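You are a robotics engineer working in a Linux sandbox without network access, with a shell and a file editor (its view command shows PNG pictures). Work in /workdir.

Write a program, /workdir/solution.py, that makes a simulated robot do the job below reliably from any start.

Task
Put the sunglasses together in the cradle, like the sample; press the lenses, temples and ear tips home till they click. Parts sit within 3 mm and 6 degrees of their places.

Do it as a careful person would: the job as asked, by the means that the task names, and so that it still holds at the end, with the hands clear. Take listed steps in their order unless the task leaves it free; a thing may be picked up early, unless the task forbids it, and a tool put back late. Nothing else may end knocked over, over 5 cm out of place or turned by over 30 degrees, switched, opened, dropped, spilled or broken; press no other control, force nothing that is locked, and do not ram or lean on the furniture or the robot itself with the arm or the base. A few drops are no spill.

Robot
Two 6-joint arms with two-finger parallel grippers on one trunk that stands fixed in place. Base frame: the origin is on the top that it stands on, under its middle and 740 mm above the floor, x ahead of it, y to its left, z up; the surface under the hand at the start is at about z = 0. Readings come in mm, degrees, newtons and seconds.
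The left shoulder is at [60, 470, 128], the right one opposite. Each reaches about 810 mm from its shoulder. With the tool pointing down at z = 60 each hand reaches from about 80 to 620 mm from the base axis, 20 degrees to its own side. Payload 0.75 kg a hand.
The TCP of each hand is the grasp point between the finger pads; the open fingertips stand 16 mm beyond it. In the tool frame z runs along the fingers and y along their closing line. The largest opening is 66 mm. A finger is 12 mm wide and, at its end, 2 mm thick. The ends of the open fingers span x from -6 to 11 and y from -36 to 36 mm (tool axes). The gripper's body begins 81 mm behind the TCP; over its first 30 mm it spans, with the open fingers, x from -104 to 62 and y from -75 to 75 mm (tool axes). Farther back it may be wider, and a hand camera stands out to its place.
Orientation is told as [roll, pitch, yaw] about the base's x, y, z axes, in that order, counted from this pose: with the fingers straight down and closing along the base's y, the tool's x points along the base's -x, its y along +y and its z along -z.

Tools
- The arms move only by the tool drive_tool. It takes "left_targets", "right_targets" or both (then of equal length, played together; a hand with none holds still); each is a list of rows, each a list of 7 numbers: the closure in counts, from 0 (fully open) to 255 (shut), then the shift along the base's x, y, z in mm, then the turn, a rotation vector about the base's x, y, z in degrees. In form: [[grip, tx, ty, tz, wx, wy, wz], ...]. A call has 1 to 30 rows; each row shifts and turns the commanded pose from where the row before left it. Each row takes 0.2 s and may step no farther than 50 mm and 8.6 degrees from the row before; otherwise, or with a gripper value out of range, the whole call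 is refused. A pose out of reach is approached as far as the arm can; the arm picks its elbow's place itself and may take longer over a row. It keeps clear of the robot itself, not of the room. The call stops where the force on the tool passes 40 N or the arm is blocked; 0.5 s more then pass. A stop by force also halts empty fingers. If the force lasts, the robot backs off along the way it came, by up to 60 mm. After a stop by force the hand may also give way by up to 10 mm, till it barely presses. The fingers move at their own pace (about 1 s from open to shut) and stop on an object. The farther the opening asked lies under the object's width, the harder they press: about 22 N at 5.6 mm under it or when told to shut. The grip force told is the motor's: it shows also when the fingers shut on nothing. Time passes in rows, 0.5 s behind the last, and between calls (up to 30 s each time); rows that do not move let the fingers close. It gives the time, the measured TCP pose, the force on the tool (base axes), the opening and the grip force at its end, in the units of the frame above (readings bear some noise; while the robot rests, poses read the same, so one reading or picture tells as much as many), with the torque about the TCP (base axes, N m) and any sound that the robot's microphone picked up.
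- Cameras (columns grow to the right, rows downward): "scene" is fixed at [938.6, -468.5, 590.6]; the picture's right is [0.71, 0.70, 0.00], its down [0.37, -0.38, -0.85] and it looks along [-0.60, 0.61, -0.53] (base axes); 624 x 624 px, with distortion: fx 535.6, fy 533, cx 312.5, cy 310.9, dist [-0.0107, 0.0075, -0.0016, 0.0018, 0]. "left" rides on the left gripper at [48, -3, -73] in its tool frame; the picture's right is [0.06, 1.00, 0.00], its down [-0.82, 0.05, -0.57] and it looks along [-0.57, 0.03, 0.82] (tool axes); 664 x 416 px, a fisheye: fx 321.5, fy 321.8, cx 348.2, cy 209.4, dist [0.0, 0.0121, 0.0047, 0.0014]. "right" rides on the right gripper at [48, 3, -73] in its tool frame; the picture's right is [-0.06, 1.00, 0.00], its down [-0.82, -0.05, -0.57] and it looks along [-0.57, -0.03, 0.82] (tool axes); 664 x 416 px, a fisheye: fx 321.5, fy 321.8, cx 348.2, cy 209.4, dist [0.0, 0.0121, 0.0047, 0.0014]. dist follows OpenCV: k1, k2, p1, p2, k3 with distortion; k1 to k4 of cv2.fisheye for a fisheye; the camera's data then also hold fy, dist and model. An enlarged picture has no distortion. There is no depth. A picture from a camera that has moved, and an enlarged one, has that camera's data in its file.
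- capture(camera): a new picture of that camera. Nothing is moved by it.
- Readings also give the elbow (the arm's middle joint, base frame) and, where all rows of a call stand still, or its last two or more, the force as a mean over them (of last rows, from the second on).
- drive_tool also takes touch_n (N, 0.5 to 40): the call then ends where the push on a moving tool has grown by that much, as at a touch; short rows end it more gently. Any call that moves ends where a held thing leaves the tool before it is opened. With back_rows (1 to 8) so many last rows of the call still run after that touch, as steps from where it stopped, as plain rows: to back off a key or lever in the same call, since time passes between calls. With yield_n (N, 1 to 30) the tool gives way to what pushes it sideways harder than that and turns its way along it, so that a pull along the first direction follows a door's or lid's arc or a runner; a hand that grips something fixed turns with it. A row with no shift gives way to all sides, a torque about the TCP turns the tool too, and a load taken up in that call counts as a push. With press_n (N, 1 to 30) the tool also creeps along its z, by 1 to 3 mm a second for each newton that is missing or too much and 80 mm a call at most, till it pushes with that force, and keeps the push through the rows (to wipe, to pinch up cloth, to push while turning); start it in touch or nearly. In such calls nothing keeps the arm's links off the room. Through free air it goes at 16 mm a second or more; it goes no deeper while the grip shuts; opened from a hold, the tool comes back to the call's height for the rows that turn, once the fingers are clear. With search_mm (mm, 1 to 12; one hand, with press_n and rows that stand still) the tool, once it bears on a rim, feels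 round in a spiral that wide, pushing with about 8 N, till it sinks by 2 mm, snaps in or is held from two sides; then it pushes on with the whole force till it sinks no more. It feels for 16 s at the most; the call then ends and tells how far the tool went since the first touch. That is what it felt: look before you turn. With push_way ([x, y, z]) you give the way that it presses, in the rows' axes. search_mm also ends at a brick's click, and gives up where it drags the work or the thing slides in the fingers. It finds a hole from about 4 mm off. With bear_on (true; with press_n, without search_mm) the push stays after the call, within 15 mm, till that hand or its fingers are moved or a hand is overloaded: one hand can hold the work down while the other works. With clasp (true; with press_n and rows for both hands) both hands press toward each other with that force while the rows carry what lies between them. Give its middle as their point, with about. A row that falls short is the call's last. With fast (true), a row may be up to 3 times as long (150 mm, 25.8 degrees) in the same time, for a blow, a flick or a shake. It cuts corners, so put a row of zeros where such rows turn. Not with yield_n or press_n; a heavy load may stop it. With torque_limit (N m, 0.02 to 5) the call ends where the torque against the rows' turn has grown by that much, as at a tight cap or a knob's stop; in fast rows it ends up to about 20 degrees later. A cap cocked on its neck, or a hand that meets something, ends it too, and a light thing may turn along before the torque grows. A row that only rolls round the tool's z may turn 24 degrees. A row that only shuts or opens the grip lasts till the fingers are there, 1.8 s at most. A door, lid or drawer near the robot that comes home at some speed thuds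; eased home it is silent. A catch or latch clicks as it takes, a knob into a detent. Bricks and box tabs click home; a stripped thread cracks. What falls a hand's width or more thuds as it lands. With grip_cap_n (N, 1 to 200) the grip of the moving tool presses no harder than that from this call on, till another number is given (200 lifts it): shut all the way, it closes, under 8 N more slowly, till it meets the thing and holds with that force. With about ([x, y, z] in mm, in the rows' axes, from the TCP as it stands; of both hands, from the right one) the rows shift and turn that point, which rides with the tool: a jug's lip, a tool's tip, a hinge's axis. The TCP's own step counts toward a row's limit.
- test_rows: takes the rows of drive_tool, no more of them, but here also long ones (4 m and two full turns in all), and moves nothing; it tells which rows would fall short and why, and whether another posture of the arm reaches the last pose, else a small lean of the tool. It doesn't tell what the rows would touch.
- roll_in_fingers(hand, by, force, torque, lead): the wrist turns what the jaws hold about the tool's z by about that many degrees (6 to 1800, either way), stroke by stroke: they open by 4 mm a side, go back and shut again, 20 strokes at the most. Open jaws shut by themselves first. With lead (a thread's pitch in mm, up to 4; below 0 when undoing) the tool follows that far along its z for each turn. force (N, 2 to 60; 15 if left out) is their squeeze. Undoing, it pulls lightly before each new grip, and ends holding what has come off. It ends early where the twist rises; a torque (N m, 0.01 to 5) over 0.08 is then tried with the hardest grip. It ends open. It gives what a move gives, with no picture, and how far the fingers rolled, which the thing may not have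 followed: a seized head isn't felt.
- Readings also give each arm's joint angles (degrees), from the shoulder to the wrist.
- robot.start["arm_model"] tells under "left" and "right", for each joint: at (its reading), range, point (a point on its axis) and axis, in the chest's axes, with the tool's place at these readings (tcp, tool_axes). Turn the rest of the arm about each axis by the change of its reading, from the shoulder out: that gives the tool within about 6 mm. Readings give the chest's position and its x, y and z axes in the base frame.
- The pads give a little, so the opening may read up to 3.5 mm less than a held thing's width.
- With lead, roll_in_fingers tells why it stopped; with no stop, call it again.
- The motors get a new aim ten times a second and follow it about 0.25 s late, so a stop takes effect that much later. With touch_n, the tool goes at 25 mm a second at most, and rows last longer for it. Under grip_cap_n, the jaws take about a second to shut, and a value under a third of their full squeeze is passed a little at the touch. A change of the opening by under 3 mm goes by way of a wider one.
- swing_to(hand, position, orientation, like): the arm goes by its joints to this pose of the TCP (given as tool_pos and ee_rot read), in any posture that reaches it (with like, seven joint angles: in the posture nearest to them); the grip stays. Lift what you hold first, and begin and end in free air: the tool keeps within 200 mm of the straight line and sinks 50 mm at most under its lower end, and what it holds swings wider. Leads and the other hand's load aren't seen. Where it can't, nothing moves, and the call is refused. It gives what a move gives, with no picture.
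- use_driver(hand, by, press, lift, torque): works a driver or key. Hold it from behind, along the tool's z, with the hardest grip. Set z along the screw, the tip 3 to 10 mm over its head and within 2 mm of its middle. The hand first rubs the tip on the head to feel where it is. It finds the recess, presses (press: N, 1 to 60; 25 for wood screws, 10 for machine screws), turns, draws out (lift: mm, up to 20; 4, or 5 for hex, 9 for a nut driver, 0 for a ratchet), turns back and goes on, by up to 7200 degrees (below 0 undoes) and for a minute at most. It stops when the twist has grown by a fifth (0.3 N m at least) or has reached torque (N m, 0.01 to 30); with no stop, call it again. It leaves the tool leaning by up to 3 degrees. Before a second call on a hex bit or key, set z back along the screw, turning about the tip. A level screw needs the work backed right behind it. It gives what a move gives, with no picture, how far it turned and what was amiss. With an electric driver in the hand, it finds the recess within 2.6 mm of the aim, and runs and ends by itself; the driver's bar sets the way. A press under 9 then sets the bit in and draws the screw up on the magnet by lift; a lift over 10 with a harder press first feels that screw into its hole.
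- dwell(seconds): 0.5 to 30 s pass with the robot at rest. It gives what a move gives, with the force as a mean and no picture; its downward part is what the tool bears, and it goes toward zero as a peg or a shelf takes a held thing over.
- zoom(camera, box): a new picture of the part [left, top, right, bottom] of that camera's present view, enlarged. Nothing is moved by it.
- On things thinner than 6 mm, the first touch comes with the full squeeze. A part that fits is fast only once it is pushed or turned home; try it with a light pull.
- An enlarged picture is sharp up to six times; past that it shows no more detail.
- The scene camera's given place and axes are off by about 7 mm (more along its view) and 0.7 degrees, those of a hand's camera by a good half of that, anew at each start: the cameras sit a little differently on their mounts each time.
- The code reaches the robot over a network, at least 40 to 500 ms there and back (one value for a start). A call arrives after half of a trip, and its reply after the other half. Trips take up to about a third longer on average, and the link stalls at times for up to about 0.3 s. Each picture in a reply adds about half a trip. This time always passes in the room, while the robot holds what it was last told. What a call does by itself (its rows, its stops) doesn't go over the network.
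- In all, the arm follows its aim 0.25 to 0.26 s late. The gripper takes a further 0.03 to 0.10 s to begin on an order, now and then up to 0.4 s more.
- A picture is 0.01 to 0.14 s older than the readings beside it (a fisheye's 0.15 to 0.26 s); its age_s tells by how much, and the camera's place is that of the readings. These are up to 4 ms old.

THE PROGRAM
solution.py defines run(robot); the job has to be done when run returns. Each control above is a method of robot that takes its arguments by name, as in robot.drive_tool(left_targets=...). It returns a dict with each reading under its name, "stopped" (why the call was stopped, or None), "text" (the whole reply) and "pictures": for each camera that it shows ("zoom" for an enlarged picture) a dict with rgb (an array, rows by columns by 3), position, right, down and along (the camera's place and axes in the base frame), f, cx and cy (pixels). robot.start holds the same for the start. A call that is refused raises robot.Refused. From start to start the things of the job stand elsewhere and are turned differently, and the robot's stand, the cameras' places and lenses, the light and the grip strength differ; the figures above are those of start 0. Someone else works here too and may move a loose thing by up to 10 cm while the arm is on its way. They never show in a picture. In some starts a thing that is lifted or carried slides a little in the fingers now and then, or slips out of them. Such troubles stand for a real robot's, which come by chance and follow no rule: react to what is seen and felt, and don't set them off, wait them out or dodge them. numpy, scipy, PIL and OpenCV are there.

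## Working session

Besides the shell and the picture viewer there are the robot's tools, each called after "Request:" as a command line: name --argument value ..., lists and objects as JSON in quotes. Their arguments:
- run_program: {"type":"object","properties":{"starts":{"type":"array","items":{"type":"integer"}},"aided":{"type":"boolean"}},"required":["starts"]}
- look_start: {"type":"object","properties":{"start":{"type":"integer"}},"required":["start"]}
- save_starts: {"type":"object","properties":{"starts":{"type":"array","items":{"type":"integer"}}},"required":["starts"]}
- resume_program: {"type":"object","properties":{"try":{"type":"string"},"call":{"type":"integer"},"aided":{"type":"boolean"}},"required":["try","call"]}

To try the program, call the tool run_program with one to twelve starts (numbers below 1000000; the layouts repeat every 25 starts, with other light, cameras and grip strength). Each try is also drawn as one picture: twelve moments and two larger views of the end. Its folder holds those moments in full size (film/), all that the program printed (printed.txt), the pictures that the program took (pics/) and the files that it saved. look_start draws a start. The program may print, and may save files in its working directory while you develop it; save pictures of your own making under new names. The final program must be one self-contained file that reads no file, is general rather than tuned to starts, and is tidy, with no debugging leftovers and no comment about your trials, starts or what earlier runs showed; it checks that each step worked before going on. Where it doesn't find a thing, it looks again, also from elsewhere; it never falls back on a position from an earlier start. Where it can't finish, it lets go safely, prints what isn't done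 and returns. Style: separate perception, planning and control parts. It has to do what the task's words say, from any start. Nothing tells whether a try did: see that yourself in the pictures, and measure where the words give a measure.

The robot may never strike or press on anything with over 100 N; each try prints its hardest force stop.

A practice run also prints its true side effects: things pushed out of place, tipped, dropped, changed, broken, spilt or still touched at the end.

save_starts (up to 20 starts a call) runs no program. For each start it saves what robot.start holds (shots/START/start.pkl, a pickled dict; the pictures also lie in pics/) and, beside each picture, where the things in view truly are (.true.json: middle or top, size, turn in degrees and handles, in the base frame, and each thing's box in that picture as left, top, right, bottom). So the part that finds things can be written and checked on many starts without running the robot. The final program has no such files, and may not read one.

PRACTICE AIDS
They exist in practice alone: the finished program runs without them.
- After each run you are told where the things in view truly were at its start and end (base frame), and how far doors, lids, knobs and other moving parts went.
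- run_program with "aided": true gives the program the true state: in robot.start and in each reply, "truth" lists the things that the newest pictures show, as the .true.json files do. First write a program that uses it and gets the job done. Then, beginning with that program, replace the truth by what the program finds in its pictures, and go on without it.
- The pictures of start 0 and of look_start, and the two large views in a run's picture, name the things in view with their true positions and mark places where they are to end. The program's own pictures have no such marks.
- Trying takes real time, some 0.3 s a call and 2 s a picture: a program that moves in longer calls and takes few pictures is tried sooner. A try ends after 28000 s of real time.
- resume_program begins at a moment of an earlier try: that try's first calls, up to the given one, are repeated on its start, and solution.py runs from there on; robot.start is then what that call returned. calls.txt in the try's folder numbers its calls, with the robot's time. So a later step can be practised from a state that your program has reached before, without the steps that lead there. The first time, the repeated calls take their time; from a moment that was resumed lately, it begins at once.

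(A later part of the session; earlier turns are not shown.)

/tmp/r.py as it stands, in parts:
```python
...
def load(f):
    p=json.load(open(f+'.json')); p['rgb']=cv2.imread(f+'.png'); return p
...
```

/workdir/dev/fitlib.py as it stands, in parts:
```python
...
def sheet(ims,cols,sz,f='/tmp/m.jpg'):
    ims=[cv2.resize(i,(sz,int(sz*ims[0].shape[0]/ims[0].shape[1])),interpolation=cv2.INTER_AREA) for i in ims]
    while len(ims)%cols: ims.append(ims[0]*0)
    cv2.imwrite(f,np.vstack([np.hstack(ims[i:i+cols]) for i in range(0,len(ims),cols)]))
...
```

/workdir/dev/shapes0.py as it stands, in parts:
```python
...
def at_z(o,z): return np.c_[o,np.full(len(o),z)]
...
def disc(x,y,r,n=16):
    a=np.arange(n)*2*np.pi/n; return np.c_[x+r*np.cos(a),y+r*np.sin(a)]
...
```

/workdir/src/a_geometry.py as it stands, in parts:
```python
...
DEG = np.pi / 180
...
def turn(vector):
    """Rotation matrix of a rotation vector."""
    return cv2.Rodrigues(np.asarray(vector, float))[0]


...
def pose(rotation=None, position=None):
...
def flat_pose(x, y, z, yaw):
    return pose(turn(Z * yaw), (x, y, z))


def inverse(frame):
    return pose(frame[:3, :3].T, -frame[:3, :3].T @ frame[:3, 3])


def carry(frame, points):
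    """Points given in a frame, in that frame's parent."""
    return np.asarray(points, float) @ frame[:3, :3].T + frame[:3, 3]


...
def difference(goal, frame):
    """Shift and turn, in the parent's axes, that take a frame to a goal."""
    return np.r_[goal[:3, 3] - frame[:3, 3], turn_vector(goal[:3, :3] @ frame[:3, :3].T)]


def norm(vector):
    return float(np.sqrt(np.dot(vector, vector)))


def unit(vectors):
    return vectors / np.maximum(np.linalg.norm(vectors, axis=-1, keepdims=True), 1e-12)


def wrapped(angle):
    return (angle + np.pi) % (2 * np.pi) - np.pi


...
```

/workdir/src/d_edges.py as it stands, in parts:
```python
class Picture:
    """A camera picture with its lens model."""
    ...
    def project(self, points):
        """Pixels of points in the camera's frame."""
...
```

View /tmp/p.png

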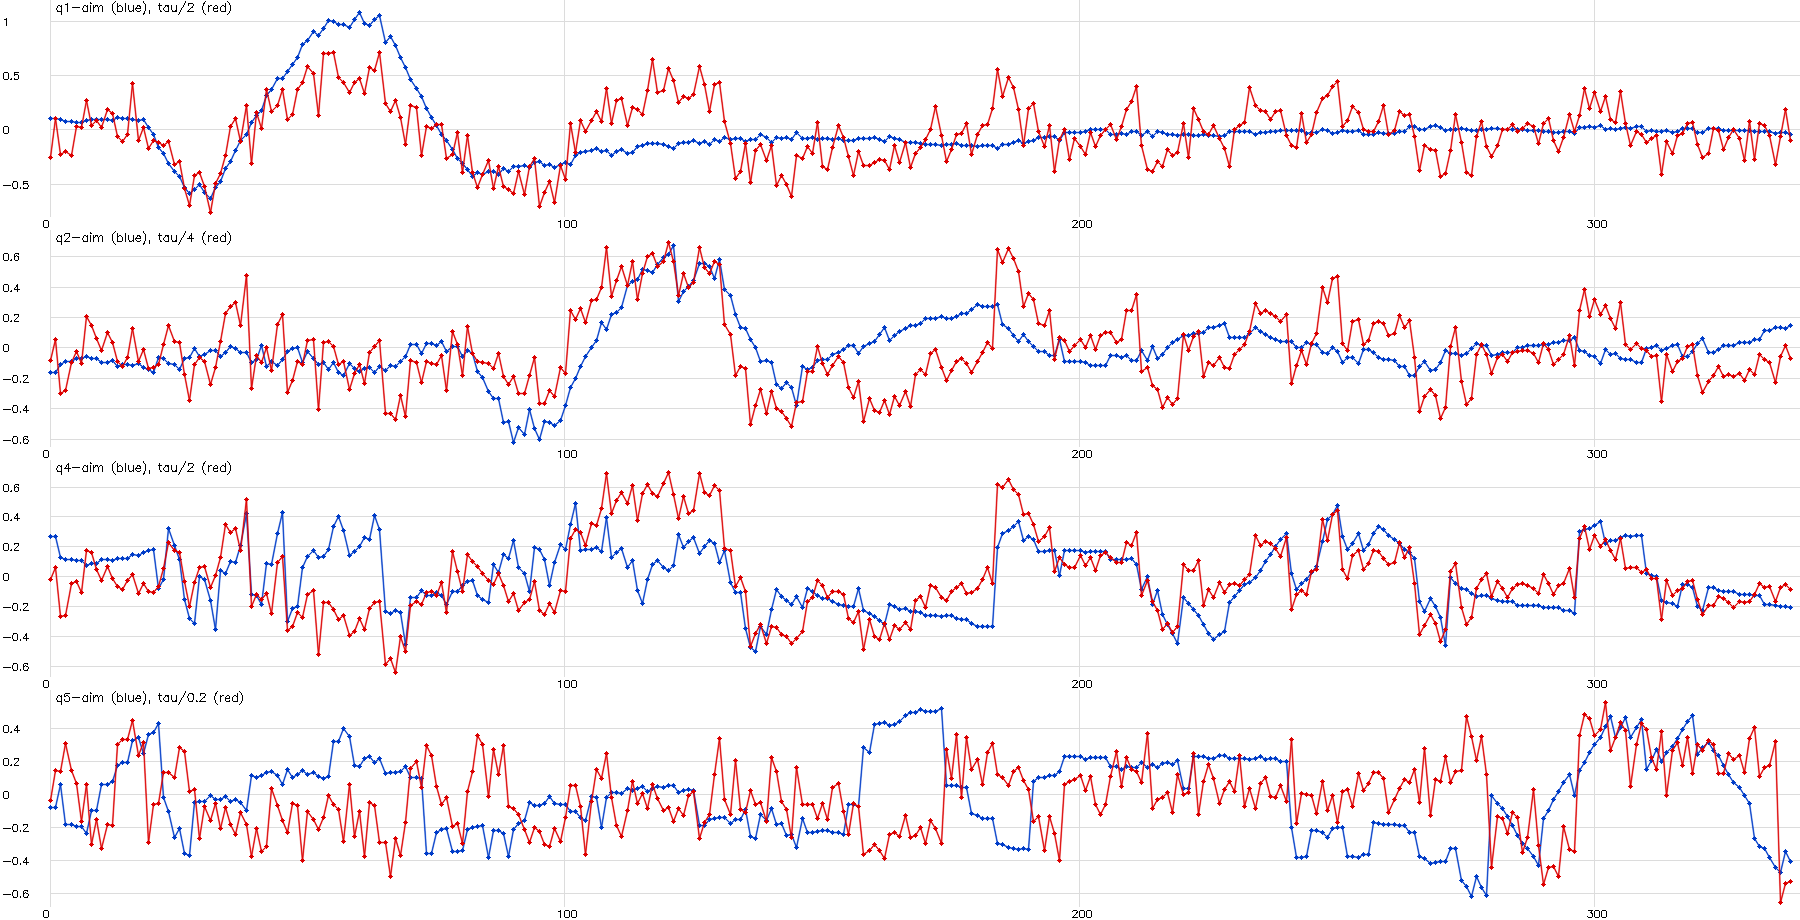

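```bash
cd /workdir; cat > src/b_robot.py <<'E'
# ======================================================================================
# Models: the robot.
# ======================================================================================

SIDES = ("left", "right")
UPPER_ARM = np.array([59.55, 0.0, 300.0])
FOREARM, HAND_LENGTH = 300.0, 199.7
TOOL_DOWN = np.diag([-1.0, 1.0, -1.0])
FULL_OPENING = 66.0


class Linkage:
    """Kinematics of one arm. Its six joints turn about z, y, y, x, y and x."""

    AXES = np.array([Z, Y, Y, X, Y, X])
    STRAIGHT_AHEAD = np.array([0, 0, np.pi / 2, 0, 0, 0])
    TOOL = turn(Y * np.pi / 2)
    MASSES = ((1, 0.8, (21, 0, 226)), (2, 1.1, (148, 0, 0)), (4, 0.5, (52, 0, 9)), (5, 0.62, (115, 0, 15)))

    def __init__(self, start, side):
        model, used = start["arm_model"][side], [0, 1, 3, 4, 5, 6]
        self.side = side
        self.shoulder = np.array(model["point"][1]) + Z * round(start["chest position"][2])
        self.signs = np.where(self.AXES[:, 1] == 1, 1, np.sign(model["axis"][0][2]))
        self.limits = np.sort(np.array(model["range"])[used] * self.signs[:, None], 1) * DEG

    def links(self, q):
        """The axes of the six links and a point on each joint."""
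        axes, rotation = [], np.eye(3)
        for axis, angle in zip(self.AXES, q - self.STRAIGHT_AHEAD):
            rotation = rotation @ turn(axis * angle)
            axes.append(rotation)
        elbow = self.shoulder + axes[1] @ UPPER_ARM
        wrist = elbow + axes[2][:, 0] * FOREARM
        return np.array(axes), np.array([self.shoulder, self.shoulder, elbow, wrist, wrist, wrist])

    def tool(self, q):
        axes, points = self.links(q)
        return pose(axes[5] @ self.TOOL, points[5] + axes[5][:, 0] * HAND_LENGTH)

    def jacobian(self, q, point):
        """Shift of a point that rides with the tool, and the tool's turn, for each joint's radian."""
        axes, points = self.links(q)
        spin = np.einsum("jab,jb->ja", axes, self.AXES)
        return np.vstack([np.cross(spin, point - points).T, spin.T])

    def weight_torques(self, q):
        """What the arm's own weight puts on each joint, in N m."""
        axes, points = self.links(q)
        spin = np.einsum("jab,jb->ja", axes, self.AXES)
        torques = np.zeros(6)
        for link, mass, centre in self.MASSES:
            lever = points[link] + axes[link] @ centre - points
            torques[:link + 1] += 9.81e-3 * mass * (spin[:, 1] * lever[:, 0] - spin[:, 0] * lever[:, 1])[:link + 1]
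        return torques

    def solve(self, tool, near=None):
        """Joint angles for a tool pose, elbow up; None if it is too far."""
        reach = tool[:3, 3] - tool[:3, 2] * HAND_LENGTH - self.shoulder
        span, upper = norm(reach), norm(UPPER_ARM)
        if not 50 < span < upper + FOREARM:
            return None
        lean = np.arctan2(np.hypot(reach[0], reach[1]), reach[2])
        waist = np.arctan2(reach[1], reach[0])
        lift = lean - np.arccos((span ** 2 + upper ** 2 - FOREARM ** 2) / (2 * span * upper))
        lift -= np.arctan2(UPPER_ARM[0], UPPER_ARM[2])
        slope = lean + np.arccos((span ** 2 + FOREARM ** 2 - upper ** 2) / (2 * span * FOREARM))
        wrist = (turn(Z * waist) @ turn(Y * (slope - np.pi / 2))).T @ tool[:3, :3] @ self.TOOL.T
        sign = -1 if near is not None and near[4] < 0 else 1
        q = np.array([waist, lift, slope - lift, np.arctan2(sign * wrist[1, 0], -sign * wrist[2, 0]),
                      sign * np.arccos(np.clip(wrist[0, 0], -1, 1)), np.arctan2(sign * wrist[0, 1], sign * wrist[0, 2])])
        return q if near is None else near + wrapped(q - near)

    def read(self, reply):
        """Joint angles of a reply; the tool's pose gives them more finely than their own readings."""
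        rotation = Rotation.from_euler("xyz", reply[self.side + "_ee_rot"], degrees=True).as_matrix()
        tool = pose(rotation @ TOOL_DOWN, reply[self.side + "_tool_pos"])
        q = np.delete(reply[self.side + "_joint angles"], 2) * DEG * self.signs
        weights = np.r_[np.full(3, 1 / 0.06), np.full(9, 1 / (0.04 * DEG))]
        system = np.vstack([self.jacobian(q, tool[:3, 3]), np.eye(6)]) * weights[:, None]
        return q + np.linalg.lstsq(system, np.r_[difference(tool, self.tool(q)), np.zeros(6)] * weights)[0]


def box(x, y, z):
    return np.array([(a, b, c) for a in x for b in y for c in z], float)


HAND_BODY = [box((-26, 26), (-75, 75), (-112, -81)), box((-32, 32), (-38, 38), (-215, -112)),
             box((-104, -26), (-26, 26), (-138, -81)), box((26, 64), (-15, 15), (-100, -66))]
E
cat > /tmp/g.py <<'E'
exec(open('/workdir/dev/fitlib.py').read()); exec(open('/workdir/src/b_robot.py').read())
ims=[]
for s,crop in ((20,(130,330,400,600)),(8,(150,90,420,360)),(6,(280,60,620,400)),(4,(130,0,430,300)),(23,(0,0,624,624)),(9,(0,0,624,624))):
    st=pickle.load(open(f'/workdir/shots/{s}/start.pkl','rb')); pic=Picture(st['pictures']['scene']); k=600/(crop[2]-crop[0])
    im=cv2.resize((255*(pic.rgb[crop[1]:crop[3],crop[0]:crop[2],::-1]/255)**.6).astype(np.uint8),(600,600),interpolation=cv2.INTER_CUBIC); W=inverse(pic.told_pose)
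    P=lambda p:((pic.project(carry(W,p))-crop[:2])*k).astype(np.int32)
    for h in SIDES:
        L=Linkage(st,h); q=L.read(st); T=L.tool(q); print(T[:3,3]-st[h+'_tool_pos'],q/DEG)
        for b in HAND_BODY+[np.vstack([box((-3,8),(33*g,35*g),(16,)),box((-30,35),(38*g,64*g),(-46,))]) for g in(1,-1)]:
            cv2.polylines(im,[cv2.convexHull(P(carry(T,b)))],True,(0,255,255))
        cv2.polylines(im,[P(L.links(q)[1])],False,(0,255,0))
    for z,x,r in ((0,0,47),(40,0,47),(90,0,30),(200,-30,20),(400,-80,20),(600,-130,20)): cv2.polylines(im,[P(at_z(disc(x,0,r),z))],True,(255,0,255))
    for y in(470,-470):
      for z,r in((0,102),(75,62)): cv2.polylines(im,[P(at_z(disc(60,y,r),z))],True,(255,0,255))
    ims.append(im)
sheet(ims,3,600)
E
python3 /tmp/g.py | head -4
```

```text
[-0.    0.03 -0.01] [-26.14   4.38  87.44   0.11  89.26 -25.92]
[0.03 0.02 0.01] [ 54.31  27.97  53.22   0.09 100.12  53.76]
[-0.02  0.03  0.01] [-41.32  10.29  79.8   -0.08  91.17 -41.11]
[ 0.01 -0.01 -0.01] [60.49 13.48 75.28  0.07 92.4  59.94]
```

View /tmp/m.jpg

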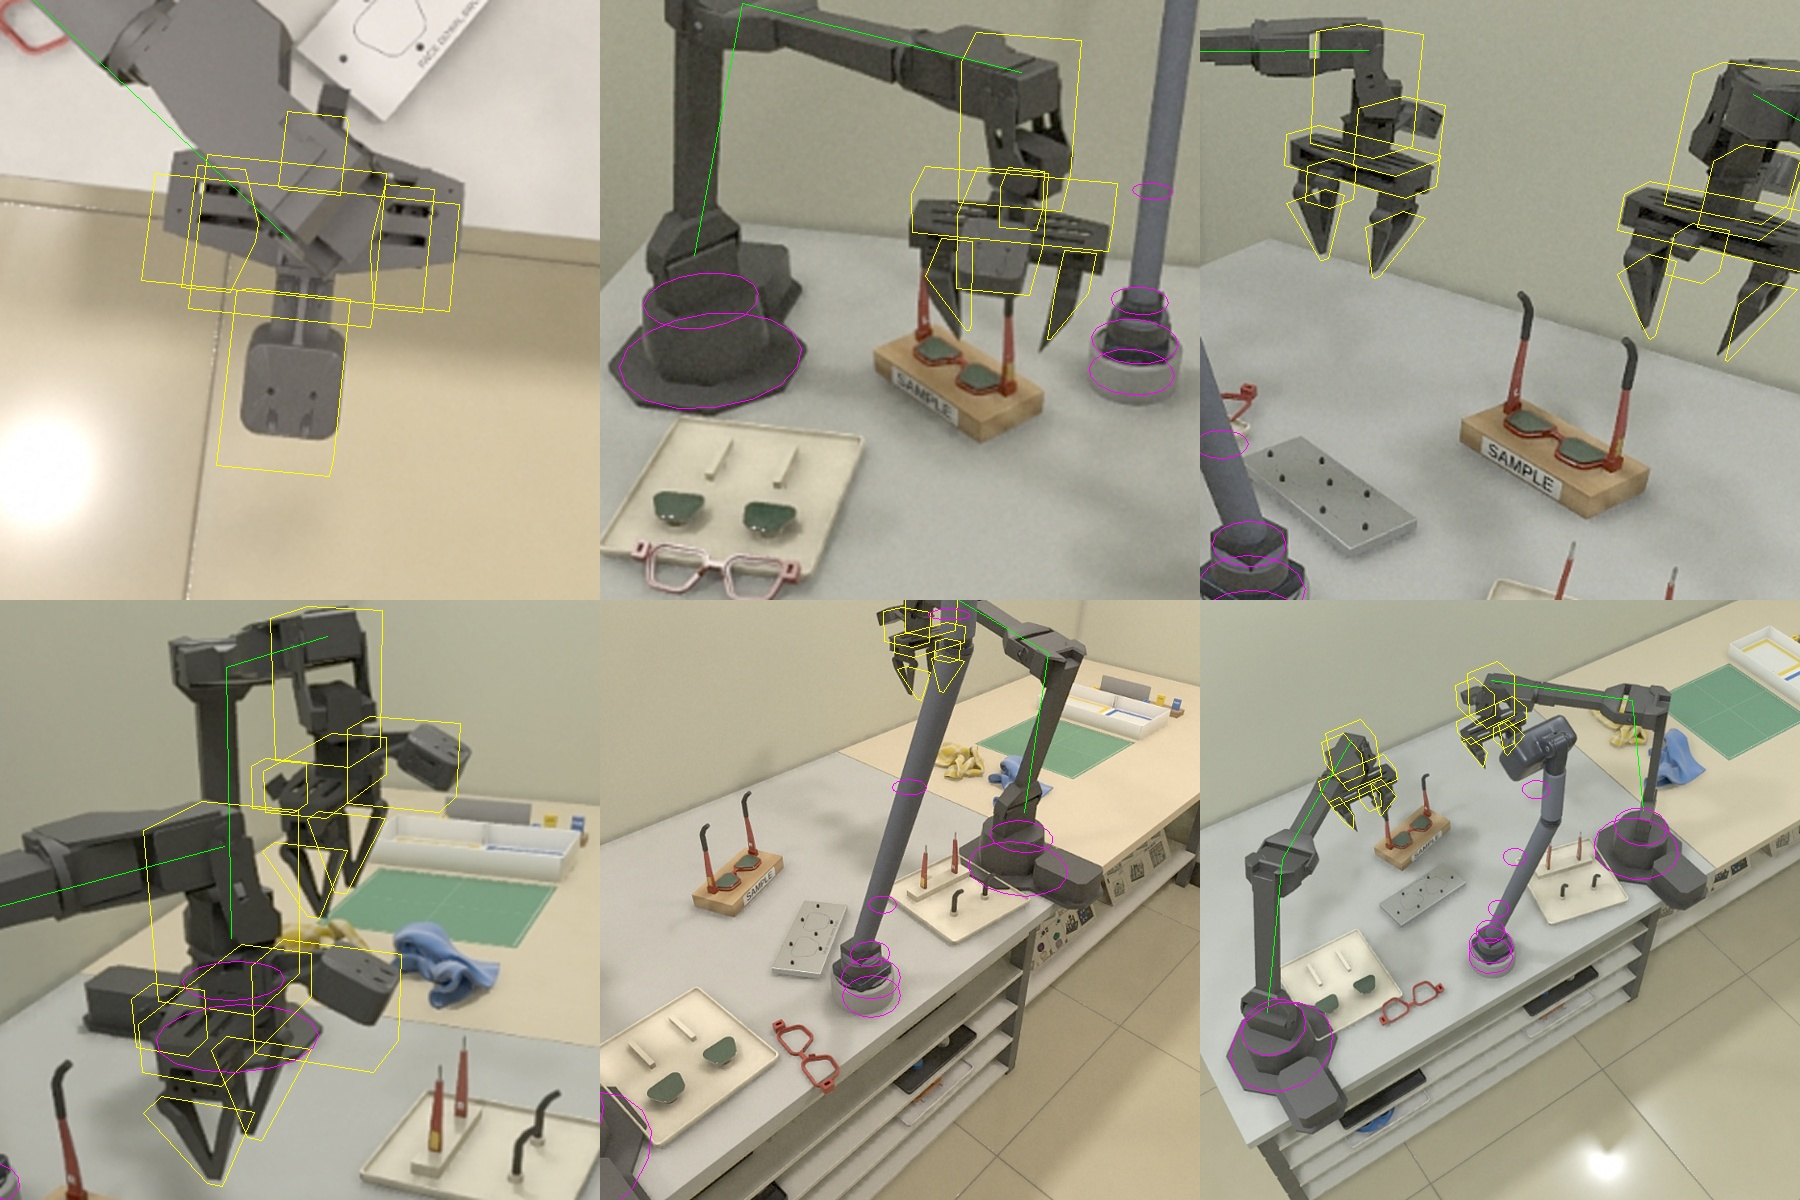

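```bash
cd /workdir; cat > dev/ctl0.py <<'E'
import pickle
from scipy.spatial import ConvexHull
def finger_solid(opening,g):
    return np.vstack([box((-3,8),(opening/2*g,(opening/2+2)*g),(16,)),box((-30,35),((opening/2+3)*g,(opening/2+31)*g),(-46,-81))])
_hs={}
def hand_planes(opening):
    k=round(opening)
    if k not in _hs:
        S=HAND_BODY+[finger_solid(k,g) for g in(1,-1)]
        E=[np.unique(ConvexHull(s).equations.round(6),axis=0) for s in S]
        _hs[k]=(np.vstack(S),np.vstack(E),np.cumsum([0]+[len(e) for e in E[:-1]]))
    return _hs[k]
def seg_dist(P,a,b):
    t=np.clip((P-a)@(b-a)/((b-a)@(b-a)),0,1); return np.linalg.norm(P-a-t[:,None]*(b-a),axis=1)
def clearance(L,q,opening,sph):
    T=L.tool(q); pts=L.links(q)[1]; V,E,idx=hand_planes(opening)
    own=np.c_[np.linspace(L.shoulder-Z*90,L.shoulder,3),[70,62,55]]; own=np.vstack([own,np.c_[np.linspace(pts[1],pts[2],7)[1:5],[45,30,30,30]]])
    s=np.vstack([sph,own]); P=carry(inverse(T),s[:,:3])
    d=(np.maximum.reduceat(P@E[:,:3].T+E[:,3],idx,axis=1).min(1)-s[:,3]).min()
    return min(d,carry(T,V)[:,2].min()-25,(seg_dist(sph[:,:3],pts[2],pts[3])-sph[:,3]).min()-45)
def in_range(L,q):
    return q is not None and (q>L.limits[:,0]+6*DEG).all() and (q<L.limits[:,1]-6*DEG).all() and q[4]>15*DEG and q[2]>33*DEG and abs(q[3])<120*DEG
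MAST=np.array([(-max(z-70,0)*.3,0,z,50 if z<60 else 36 if z<110 else 24) for z in range(15,620,25)],float)
def zoom_box(pic,n,half):
    K=np.array([[pic.focal[0],0,pic.centre[0]],[0,pic.focal[1],pic.centre[1]],[0,0,1]]);D=pic.dist
    want=np.array([n[0]-half,n[1]-half,n[0]+half,n[1]+half])
    b=cv2.fisheye.distortPoints(want.reshape(1,2,2),K,D).ravel()
    for i in range(30):
        c=cv2.fisheye.undistortPoints(np.array([[b[[0,1]],b[[2,1]],b[[0,3]],b[[2,3]]]]),K,D)[0]
        got=np.r_[c.min(0),c.max(0)]
        b+=0.6*(want-got)*pic.focal[0]/(1+n[0]**2+n[1]**2+2*half**2)
    return [float(np.clip(b[0],0,640)),float(np.clip(b[1],0,390)),float(np.clip(b[2],24,664)),float(np.clip(b[3],24,416))]
class Arm:
    def __init__(s,robot,h):
        s.r=robot;s.h=h;s.L=Linkage(robot.start,h);s.last=robot.start;s.q=s.L.read(robot.start);s.g=0;s.pic=Picture(robot.start['pictures'][h])
        s.cam=inverse(s.L.tool(s.q))@s.pic.told_pose; s.log=[]
        T=pose(TOOL_DOWN,(s.L.tool(s.q)[:3,3]+Z*25).round()); s.aim=s.L.solve(T)
        s.got(robot.swing_to(hand=h,position=T[:3,3].tolist(),orientation=[0,0,0]),[s.aim])
    def got(s,r,Q):
        s.last=r; s.q=s.L.read(r); s.log.append((np.array(Q),s.q,{k:v for k,v in r.items() if k not in('truth','pictures','text')}))
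        ex=[l for l in r['text'].split('\n') if not l.startswith(('t:','left_','right_','chest','left joints','right joints'))]
        if ex: print('  EXTRA',ex)
    def send(s,Q,**k):
        for i in range(0,len(Q),30):
            rows=[]
            for q in Q[i:i+30]:
                d=difference(s.L.tool(q),s.L.tool(s.aim)); s.aim=q.copy(); rows.append([int(s.g)]+np.r_[d[:3],d[3:]/DEG].round(5).tolist())
            s.got(s.r.drive_tool(**{s.h+'_targets':rows},**k),Q[i:i+30])
    def dense(s,W):
        Q=[]
        for a,b in zip(W,W[1:]):
            n=1
            while True:
                T=[s.L.tool(q) for q in np.linspace(a,b,n+1)]; D=np.array([difference(y,x) for x,y in zip(T,T[1:])])
                m=max(np.linalg.norm(D[:,:3],axis=1).max()/45,np.linalg.norm(D[:,3:],axis=1).max()/(8.3*DEG))
                if m<=1: break
                n=int(np.ceil(n*m))
            Q+=list(np.linspace(a,b,n+1)[1:])
        return Q
    def plan(s,q,sph,margin=20):
        for up in (0,10,20,30,45):
            u=np.array([0,-up*DEG*.6,-up*DEG*.4,0,0,0]); Q=s.dense([s.aim,s.aim+u,q+u,q] if up else [s.aim,q])
            if all(clearance(s.L,x,66,sph)>margin and x[2]>20*DEG for x in Q): return Q
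    def zoom_at(s,P,rad):
        c=carry(inverse(s.L.tool(s.q)@s.cam),P); return s.zoom_n(c[:2]/c[2],rad/c[2])
    def zoom_n(s,n,half): return s.r.zoom(camera=s.h,box=zoom_box(s.pic,n,half))['pictures']['zoom']
def truth_spheres(truth):
    S=[MAST]
    for t in truth:
        if 'size' not in t: continue
        F=flat_pose(*t['centre'][:2],0,t['yaw']*DEG)
        if t['name']=='mounted sample': S.append(np.c_[carry(F,[(x,5,z) for x in(-66,66) for z in range(20,171,15)]),np.full(22,20)])
        if 'temple' in t['name'] or 'tip' in t['name']: S.append(np.array([(*t['centre'][:2],z,13) for z in np.arange(t['foot_top_z'][1]-8,10,-15)]).reshape(-1,4))
    return np.vstack(S)
def polar_pose(L,heading,r,z,pitch):
    h=heading*DEG*(1 if L.side=='right' else -1)
    return pose(turn(Z*h)@turn(Y*pitch*DEG)@TOOL_DOWN,[L.shoulder[0]+r*np.cos(h),L.shoulder[1]+r*np.sin(h),z])
E
cat > dev/e3.py <<'E'
def run(robot):
    A={h:Arm(robot,h) for h in SIDES}; log=[]; truth={}; rng=np.random.default_rng(1)
    def upd(r):
        for t in r['truth']:
            if 'size' in t: truth[(t['name'],)+tuple(t['centre'])]=t
    upd(robot.start)
    def keep(p,a,name,t=None): p.update(h=a.h,q=a.q,name=name,truth=t,w=a.last[a.h+'_gripper_width'],call=len(a.log)); log.append(p)
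    try:
        for a in A.values():
            for hd in (50,85,115,15):
                q=a.L.solve(polar_pose(a.L,hd,270,290,10)); a.send(a.dense([a.aim,q])+[q])
                r=robot.capture(camera=a.h); upd(r); keep(r['pictures'][a.h],a,'survey')
            for g in (0,100,200):
                a.g=g; a.send([a.aim]*2); keep(a.zoom_n([0,0],.5 if g==0 else .36),a,'finger')
            a.g=0; a.park=a.aim
        r=robot.capture(camera='scene'); keep(r['pictures']['scene'],a,'scene'); upd(r)
        sph=truth_spheres(truth.values())
        for a in A.values():
            o=A['left' if a.h=='right' else 'right']; T=o.L.tool(o.q)
            sp=np.vstack([sph,[(*carry(T,[0,0,z]),r) for z,r in((-20,70),(-100,115),(-200,60))]])
            for t in truth.values():
                n={'frame cradle':20,'sunglasses frame':6,'left tinted lens':2,'right tinted lens':2,'left temple':4,'right temple':4,'ear tip':4,'mounted sample':5}.get(t['name'],0)
                c=np.array(t['centre']); rad=max(t['size'])*.55+12
                if t['name']!='frame cradle' and c[1]*a.L.shoulder[1]<0: continue
                for i in range(1500):
                    if n==0: break
                    tilt=rng.uniform(0,65)*DEG; d=rng.uniform(-np.pi,np.pi); R=turn(tilt*np.array([np.cos(d),np.sin(d),0]))@turn(Z*rng.uniform(-np.pi,np.pi))@TOOL_DOWN
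                    dist=rng.uniform(.9,1.35)*max(150,rad*1.9); T=pose(R,c-R@carry(a.cam,unit(np.array([0,rng.uniform(-.25,-.1),1]))*dist))
                    q=a.L.solve(T)
                    if not in_range(a.L,q) or clearance(a.L,q,66,sp)<35 or a.L.links(q)[1][:,0].min()<-100 or T[0,3]<-60 or abs(q[5]-a.aim[5])>2.0+i/300: continue
                    if t['size'][2]>50 and (T@a.cam)[2,3]-c[2]>.75*dist: continue
                    Q=a.plan(q,sp,28)
                    if Q is None: continue
                    a.send(Q+[q]*2); keep(a.zoom_at(c,rad),a,t['name'],t); n-=1
            a.send(a.plan(a.park,sp,20))
    finally:
        pickle.dump(dict(pics=log,moves={h:a.log for h,a in A.items()},truth=list(truth.values()),start={k:v for k,v in robot.start.items() if k!='pictures'}),open('log.pkl','wb'))
E
cat src/a_geometry.py src/b_robot.py dev/shapes0.py src/d_edges.py dev/ctl0.py dev/e3.py > solution.py; python3 - <<'E'
exec(open('/workdir/solution.py').read())
st=pickle.load(open('/workdir/shots/0/start.pkl','rb'))
for h in SIDES:
    L=Linkage(st,h); q=L.read(st); print((L.solve(L.tool(q))-q).round(6), L.solve(polar_pose(L,50,270,290,10))/DEG, clearance(L,q,66,MAST))
E
```

```text
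[ 0. -0. -0. -0.  0.  0.] [-5.00000000e+01 -9.46821786e+00  8.93008982e+01  1.77715396e-16
  1.10167320e+02 -2.78119451e-15] 139.0994854073704
[ 0. -0. -0. -0.  0. -0.] [ 5.00000000e+01 -9.46821786e+00  8.93008982e+01 -1.77715396e-16
  1.10167320e+02  2.78119451e-15] 168.78837139057956
```

Request:
run_program --starts '[19,4,6]' --aided true

```text
start 19: the program ran to its end; ended at 278 s after 177 calls; force stops 0; side effects: none; picture: runs/008_start19/film.png
truly, at the start (base frame, mm): frame cradle middle [277.0, -45.0, 11.0], turned -163.0 degrees; sunglasses frame middle [443.0, -30.0, 7.0], turned 112.0 degrees; left tinted lens middle [305.0, -211.0, 19.0], turned 96.0 degrees; right tinted lens middle [315.0, -299.0, 19.0], turned 96.0 degrees; left temple middle [346.0, 231.0, 62.0], turned 83.0 degrees; right temple middle [355.0, 309.0, 62.0], turned 83.0 degrees; ear tip middle [438.0, 220.0, 41.0], turned 83.0 degrees; ear tip middle [447.0, 299.0, 41.0], turned 83.0 degrees; job tray middle [395.0, 265.0, 14.0], turned 83.0 degrees; job tray middle [266.0, -260.0, 8.0], turned 96.0 degrees; mounted sample middle [117.0, 160.0, 90.0], turned 116.0 degrees
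truly, at the end (base frame, mm): frame cradle middle [277.0, -45.0, 11.0], turned -163.0 degrees; sunglasses frame middle [443.0, -30.0, 7.0], turned 112.0 degrees; left tinted lens middle [305.0, -211.0, 19.0], turned 96.0 degrees; right tinted lens middle [315.0, -299.0, 19.0], turned 96.0 degrees; left temple middle [346.0, 231.0, 62.0], turned 83.0 degrees; right temple middle [355.0, 309.0, 62.0], turned 83.0 degrees; ear tip middle [438.0, 220.0, 41.0], turned 83.0 degrees; ear tip middle [447.0, 299.0, 41.0], turned 83.0 degrees; job tray middle [266.0, -260.0, 8.0], turned 96.0 degrees; job tray middle [395.0, 265.0, 14.0], turned 83.0 degrees; mounted sample middle [117.0, 160.0, 90.0], turned 116.0 degrees

start 4: the program ran to its end; ended at 282 s after 175 calls; force stops 0; side effects: none; picture: runs/008_start4/film.png
truly, at the start (base frame, mm): frame cradle middle [301.0, 16.0, 11.0], turned 24.0 degrees; sunglasses frame middle [160.0, -281.0, 14.0], turned -26.0 degrees; left tinted lens middle [343.0, -234.0, 19.0], turned 93.0 degrees; right tinted lens middle [348.0, -322.0, 19.0], turned 93.0 degrees; left temple middle [385.0, 246.0, 62.0], turned 86.0 degrees; right temple middle [390.0, 325.0, 62.0], turned 86.0 degrees; ear tip middle [477.0, 240.0, 41.0], turned 86.0 degrees; ear tip middle [482.0, 319.0, 41.0], turned 86.0 degrees; job tray middle [301.0, -281.0, 8.0], turned 93.0 degrees; mounted sample middle [111.0, -45.0, 90.0], turned 85.0 degrees; job tray middle [432.0, 283.0, 14.0], turned 86.0 degrees
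truly, at the end (base frame, mm): frame cradle middle [369.0, -55.0, 11.0], turned 10.0 degrees; sunglasses frame middle [160.0, -281.0, 14.0], turned -26.0 degrees; left tinted lens middle [343.0, -234.0, 19.0], turned 93.0 degrees; right tinted lens middle [348.0, -322.0, 19.0], turned 93.0 degrees; left temple middle [385.0, 246.0, 62.0], turned 86.0 degrees; right temple middle [390.0, 325.0, 62.0], turned 86.0 degrees; ear tip middle [477.0, 240.0, 41.0], turned 86.0 degrees; ear tip middle [482.0, 319.0, 41.0], turned 86.0 degrees; job tray middle [301.0, -281.0, 8.0], turned 93.0 degrees; job tray middle [432.0, 283.0, 14.0], turned 86.0 degrees; face cloth middle [242.0, 758.0, 19.0], its own corners [[196.0, 859.0, 3.0], [189.0, 722.0, 6.0], [279.0, 630.0, 3.0], [319.0, 810.0, 4.0]], 32% lying open

start 6: the program ran to its end; ended at 274 s after 173 calls; force stops 0; side effects: none; picture: runs/008_start6/film.png
truly, at the start (base frame, mm): frame cradle middle [191.0, 71.0, 11.0], turned 76.0 degrees; sunglasses frame middle [212.0, 249.0, 17.0], turned -168.0 degrees; left tinted lens middle [90.0, 265.0, 19.0], turned -90.0 degrees; right tinted lens middle [90.0, 354.0, 19.0], turned -90.0 degrees; left temple middle [141.0, -206.0, 62.0], turned -75.0 degrees; right temple middle [162.0, -281.0, 62.0], turned -75.0 degrees; ear tip middle [52.0, -229.0, 41.0], turned -75.0 degrees; ear tip middle [73.0, -306.0, 41.0], turned -75.0 degrees; mounted sample middle [395.0, -73.0, 90.0], turned -105.0 degrees; job tray middle [135.0, 309.0, 8.0], turned -90.0 degrees; job tray middle [108.0, -255.0, 14.0], turned -75.0 degrees
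truly, at the end (base frame, mm): frame cradle middle [191.0, 71.0, 11.0], turned 76.0 degrees; sunglasses frame middle [212.0, 249.0, 17.0], turned -168.0 degrees; left tinted lens middle [90.0, 265.0, 19.0], turned -90.0 degrees; right tinted lens middle [90.0, 354.0, 19.0], turned -90.0 degrees; left temple middle [141.0, -206.0, 62.0], turned -75.0 degrees; right temple middle [162.0, -281.0, 62.0], turned -75.0 degrees; ear tip middle [52.0, -229.0, 41.0], turned -75.0 degrees; ear tip middle [73.0, -306.0, 41.0], turned -75.0 degrees; job tray middle [135.0, 309.0, 8.0], turned -90.0 degrees; job tray middle [108.0, -255.0, 14.0], turned -75.0 degrees; mounted sample middle [395.0, -73.0, 90.0], turned -105.0 degrees
```

```bash
cd /workdir; ls runs; du -sh runs; df -h . | tail -1
```

```text
003_start19
004_start19
005_start19
006_start19
007_start19
008_start19
008_start4
008_start6
544M	runs
/dev/vda        252G  2.0G   80G   3% /
```

```bash
cd /workdir && ls && cat src/a_geometry.py src/b_robot.py
```

```text
dev
pics
runs
shots
solution.py
src
start0
import cv2
import numpy as np
from scipy.spatial.transform import Rotation

# ======================================================================================
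# Geometry. Lengths are in mm, angles in radians, poses are 4 x 4 matrices.
# ======================================================================================

DEG = np.pi / 180
X, Y, Z = np.eye(3)


def turn(vector):
    """Rotation matrix of a rotation vector."""
    return cv2.Rodrigues(np.asarray(vector, float))[0]


def turn_vector(matrix):
    """Rotation vector of a rotation matrix."""
    skew = np.array([matrix[2, 1] - matrix[1, 2], matrix[0, 2] - matrix[2, 0], matrix[1, 0] - matrix[0, 1]]) / 2
    sine, cosine = norm(skew), (matrix[0, 0] + matrix[1, 1] + matrix[2, 2] - 1) / 2
    if cosine < -0.9:
        return Rotation.from_matrix(matrix[:3, :3]).as_rotvec()
    return skew if sine < 1e-9 else skew * np.arctan2(sine, cosine) / sine


def pose(rotation=None, position=None):
    result = np.eye(4)
    if rotation is not None:
        result[:3, :3] = rotation
    if position is not None:
        result[:3, 3] = position
    return result


def flat_pose(x, y, z, yaw):
    return pose(turn(Z * yaw), (x, y, z))


def inverse(frame):
    return pose(frame[:3, :3].T, -frame[:3, :3].T @ frame[:3, 3])


def carry(frame, points):
    """Points given in a frame, in that frame's parent."""
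    return np.asarray(points, float) @ frame[:3, :3].T + frame[:3, 3]


def shifted(frame, shift):
    return pose(frame[:3, :3], frame[:3, 3] + shift)


def nudged(frame, twist):
    """The frame shifted and turned along its own axes."""
    return frame @ pose(turn(twist[3:]), twist[:3])


def difference(goal, frame):
    """Shift and turn, in the parent's axes, that take a frame to a goal."""
    return np.r_[goal[:3, 3] - frame[:3, 3], turn_vector(goal[:3, :3] @ frame[:3, :3].T)]


def norm(vector):
    return float(np.sqrt(np.dot(vector, vector)))


def unit(vectors):
    return vectors / np.maximum(np.linalg.norm(vectors, axis=-1, keepdims=True), 1e-12)


def wrapped(angle):
    return (angle + np.pi) % (2 * np.pi) - np.pi


def yaw_of(frame):
    return np.arctan2(frame[1, 0], frame[0, 0])


def tilt_of(frame):
    return np.arccos(np.clip(frame[2, 2], -1, 1))


# ======================================================================================
# Models: the robot.
# ======================================================================================

SIDES = ("left", "right")
UPPER_ARM = np.array([59.55, 0.0, 300.0])
FOREARM, HAND_LENGTH = 300.0, 199.7
TOOL_DOWN = np.diag([-1.0, 1.0, -1.0])
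FULL_OPENING = 66.0


class Linkage:
    """Kinematics of one arm. Its six joints turn about z, y, y, x, y and x."""

    AXES = np.array([Z, Y, Y, X, Y, X])
    STRAIGHT_AHEAD = np.array([0, 0, np.pi / 2, 0, 0, 0])
    TOOL = turn(Y * np.pi / 2)
    MASSES = ((1, 0.8, (21, 0, 226)), (2, 1.1, (148, 0, 0)), (4, 0.5, (52, 0, 9)), (5, 0.62, (115, 0, 15)))

    def __init__(self, start, side):
        model, used = start["arm_model"][side], [0, 1, 3, 4, 5, 6]
        self.side = side
        self.shoulder = np.array(model["point"][1]) + Z * round(start["chest position"][2])
        self.signs = np.where(self.AXES[:, 1] == 1, 1, np.sign(model["axis"][0][2]))
        self.limits = np.sort(np.array(model["range"])[used] * self.signs[:, None], 1) * DEG

    def links(self, q):
        """The axes of the six links and a point on each joint."""
        axes, rotation = [], np.eye(3)
        for axis, angle in zip(self.AXES, q - self.STRAIGHT_AHEAD):
            rotation = rotation @ turn(axis * angle)
            axes.append(rotation)
        elbow = self.shoulder + axes[1] @ UPPER_ARM
        wrist = elbow + axes[2][:, 0] * FOREARM
        return np.array(axes), np.array([self.shoulder, self.shoulder, elbow, wrist, wrist, wrist])

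    def tool(self, q):
        axes, points = self.links(q)
        return pose(axes[5] @ self.TOOL, points[5] + axes[5][:, 0] * HAND_LENGTH)

    def jacobian(self, q, point):
        """Shift of a point that rides with the tool, and the tool's turn, for each joint's radian."""
        axes, points = self.links(q)
        spin = np.einsum("jab,jb->ja", axes, self.AXES)
        return np.vstack([np.cross(spin, point - points).T, spin.T])

    def weight_torques(self, q):
        """What the arm's own weight puts on each joint, in N m."""
        axes, points = self.links(q)
        spin = np.einsum("jab,jb->ja", axes, self.AXES)
        torques = np.zeros(6)
        for link, mass, centre in self.MASSES:
            lever = points[link] + axes[link] @ centre - points
            torques[:link + 1] += 9.81e-3 * mass * (spin[:, 1] * lever[:, 0] - spin[:, 0] * lever[:, 1])[:link + 1]
        return torques

    def solve(self, tool, near=None):
        """Joint angles for a tool pose, elbow up; None if it is too far."""
        reach = tool[:3, 3] - tool[:3, 2] * HAND_LENGTH - self.shoulder
        span, upper = norm(reach), norm(UPPER_ARM)
        if not 50 < span < upper + FOREARM:
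            return None
        lean = np.arctan2(np.hypot(reach[0], reach[1]), reach[2])
        waist = np.arctan2(reach[1], reach[0])
        lift = lean - np.arccos((span ** 2 + upper ** 2 - FOREARM ** 2) / (2 * span * upper))
        lift -= np.arctan2(UPPER_ARM[0], UPPER_ARM[2])
        slope = lean + np.arccos((span ** 2 + FOREARM ** 2 - upper ** 2) / (2 * span * FOREARM))
        wrist = (turn(Z * waist) @ turn(Y * (slope - np.pi / 2))).T @ tool[:3, :3] @ self.TOOL.T
        sign = -1 if near is not None and near[4] < 0 else 1
        q = np.array([waist, lift, slope - lift, np.arctan2(sign * wrist[1, 0], -sign * wrist[2, 0]),
                      sign * np.arccos(np.clip(wrist[0, 0], -1, 1)), np.arctan2(sign * wrist[0, 1], sign * wrist[0, 2])])
        return q if near is None else near + wrapped(q - near)

    def read(self, reply):
        """Joint angles of a reply; the tool's pose gives them more finely than their own readings."""
        rotation = Rotation.from_euler("xyz", reply[self.side + "_ee_rot"], degrees=True).as_matrix()
        tool = pose(rotation @ TOOL_DOWN, reply[self.side + "_tool_pos"])
        q = np.delete(reply[self.side + "_joint angles"], 2) * DEG * self.signs
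        weights = np.r_[np.full(3, 1 / 0.06), np.full(9, 1 / (0.04 * DEG))]
        system = np.vstack([self.jacobian(q, tool[:3, 3]), np.eye(6)]) * weights[:, None]
        return q + np.linalg.lstsq(system, np.r_[difference(tool, self.tool(q)), np.zeros(6)] * weights)[0]


def box(x, y, z):
    return np.array([(a, b, c) for a in x for b in y for c in z], float)


HAND_BODY = [box((-26, 26), (-75, 75), (-112, -81)), box((-32, 32), (-38, 38), (-215, -112)),
             box((-104, -26), (-26, 26), (-138, -81)), box((26, 64), (-15, 15), (-100, -66))]
```

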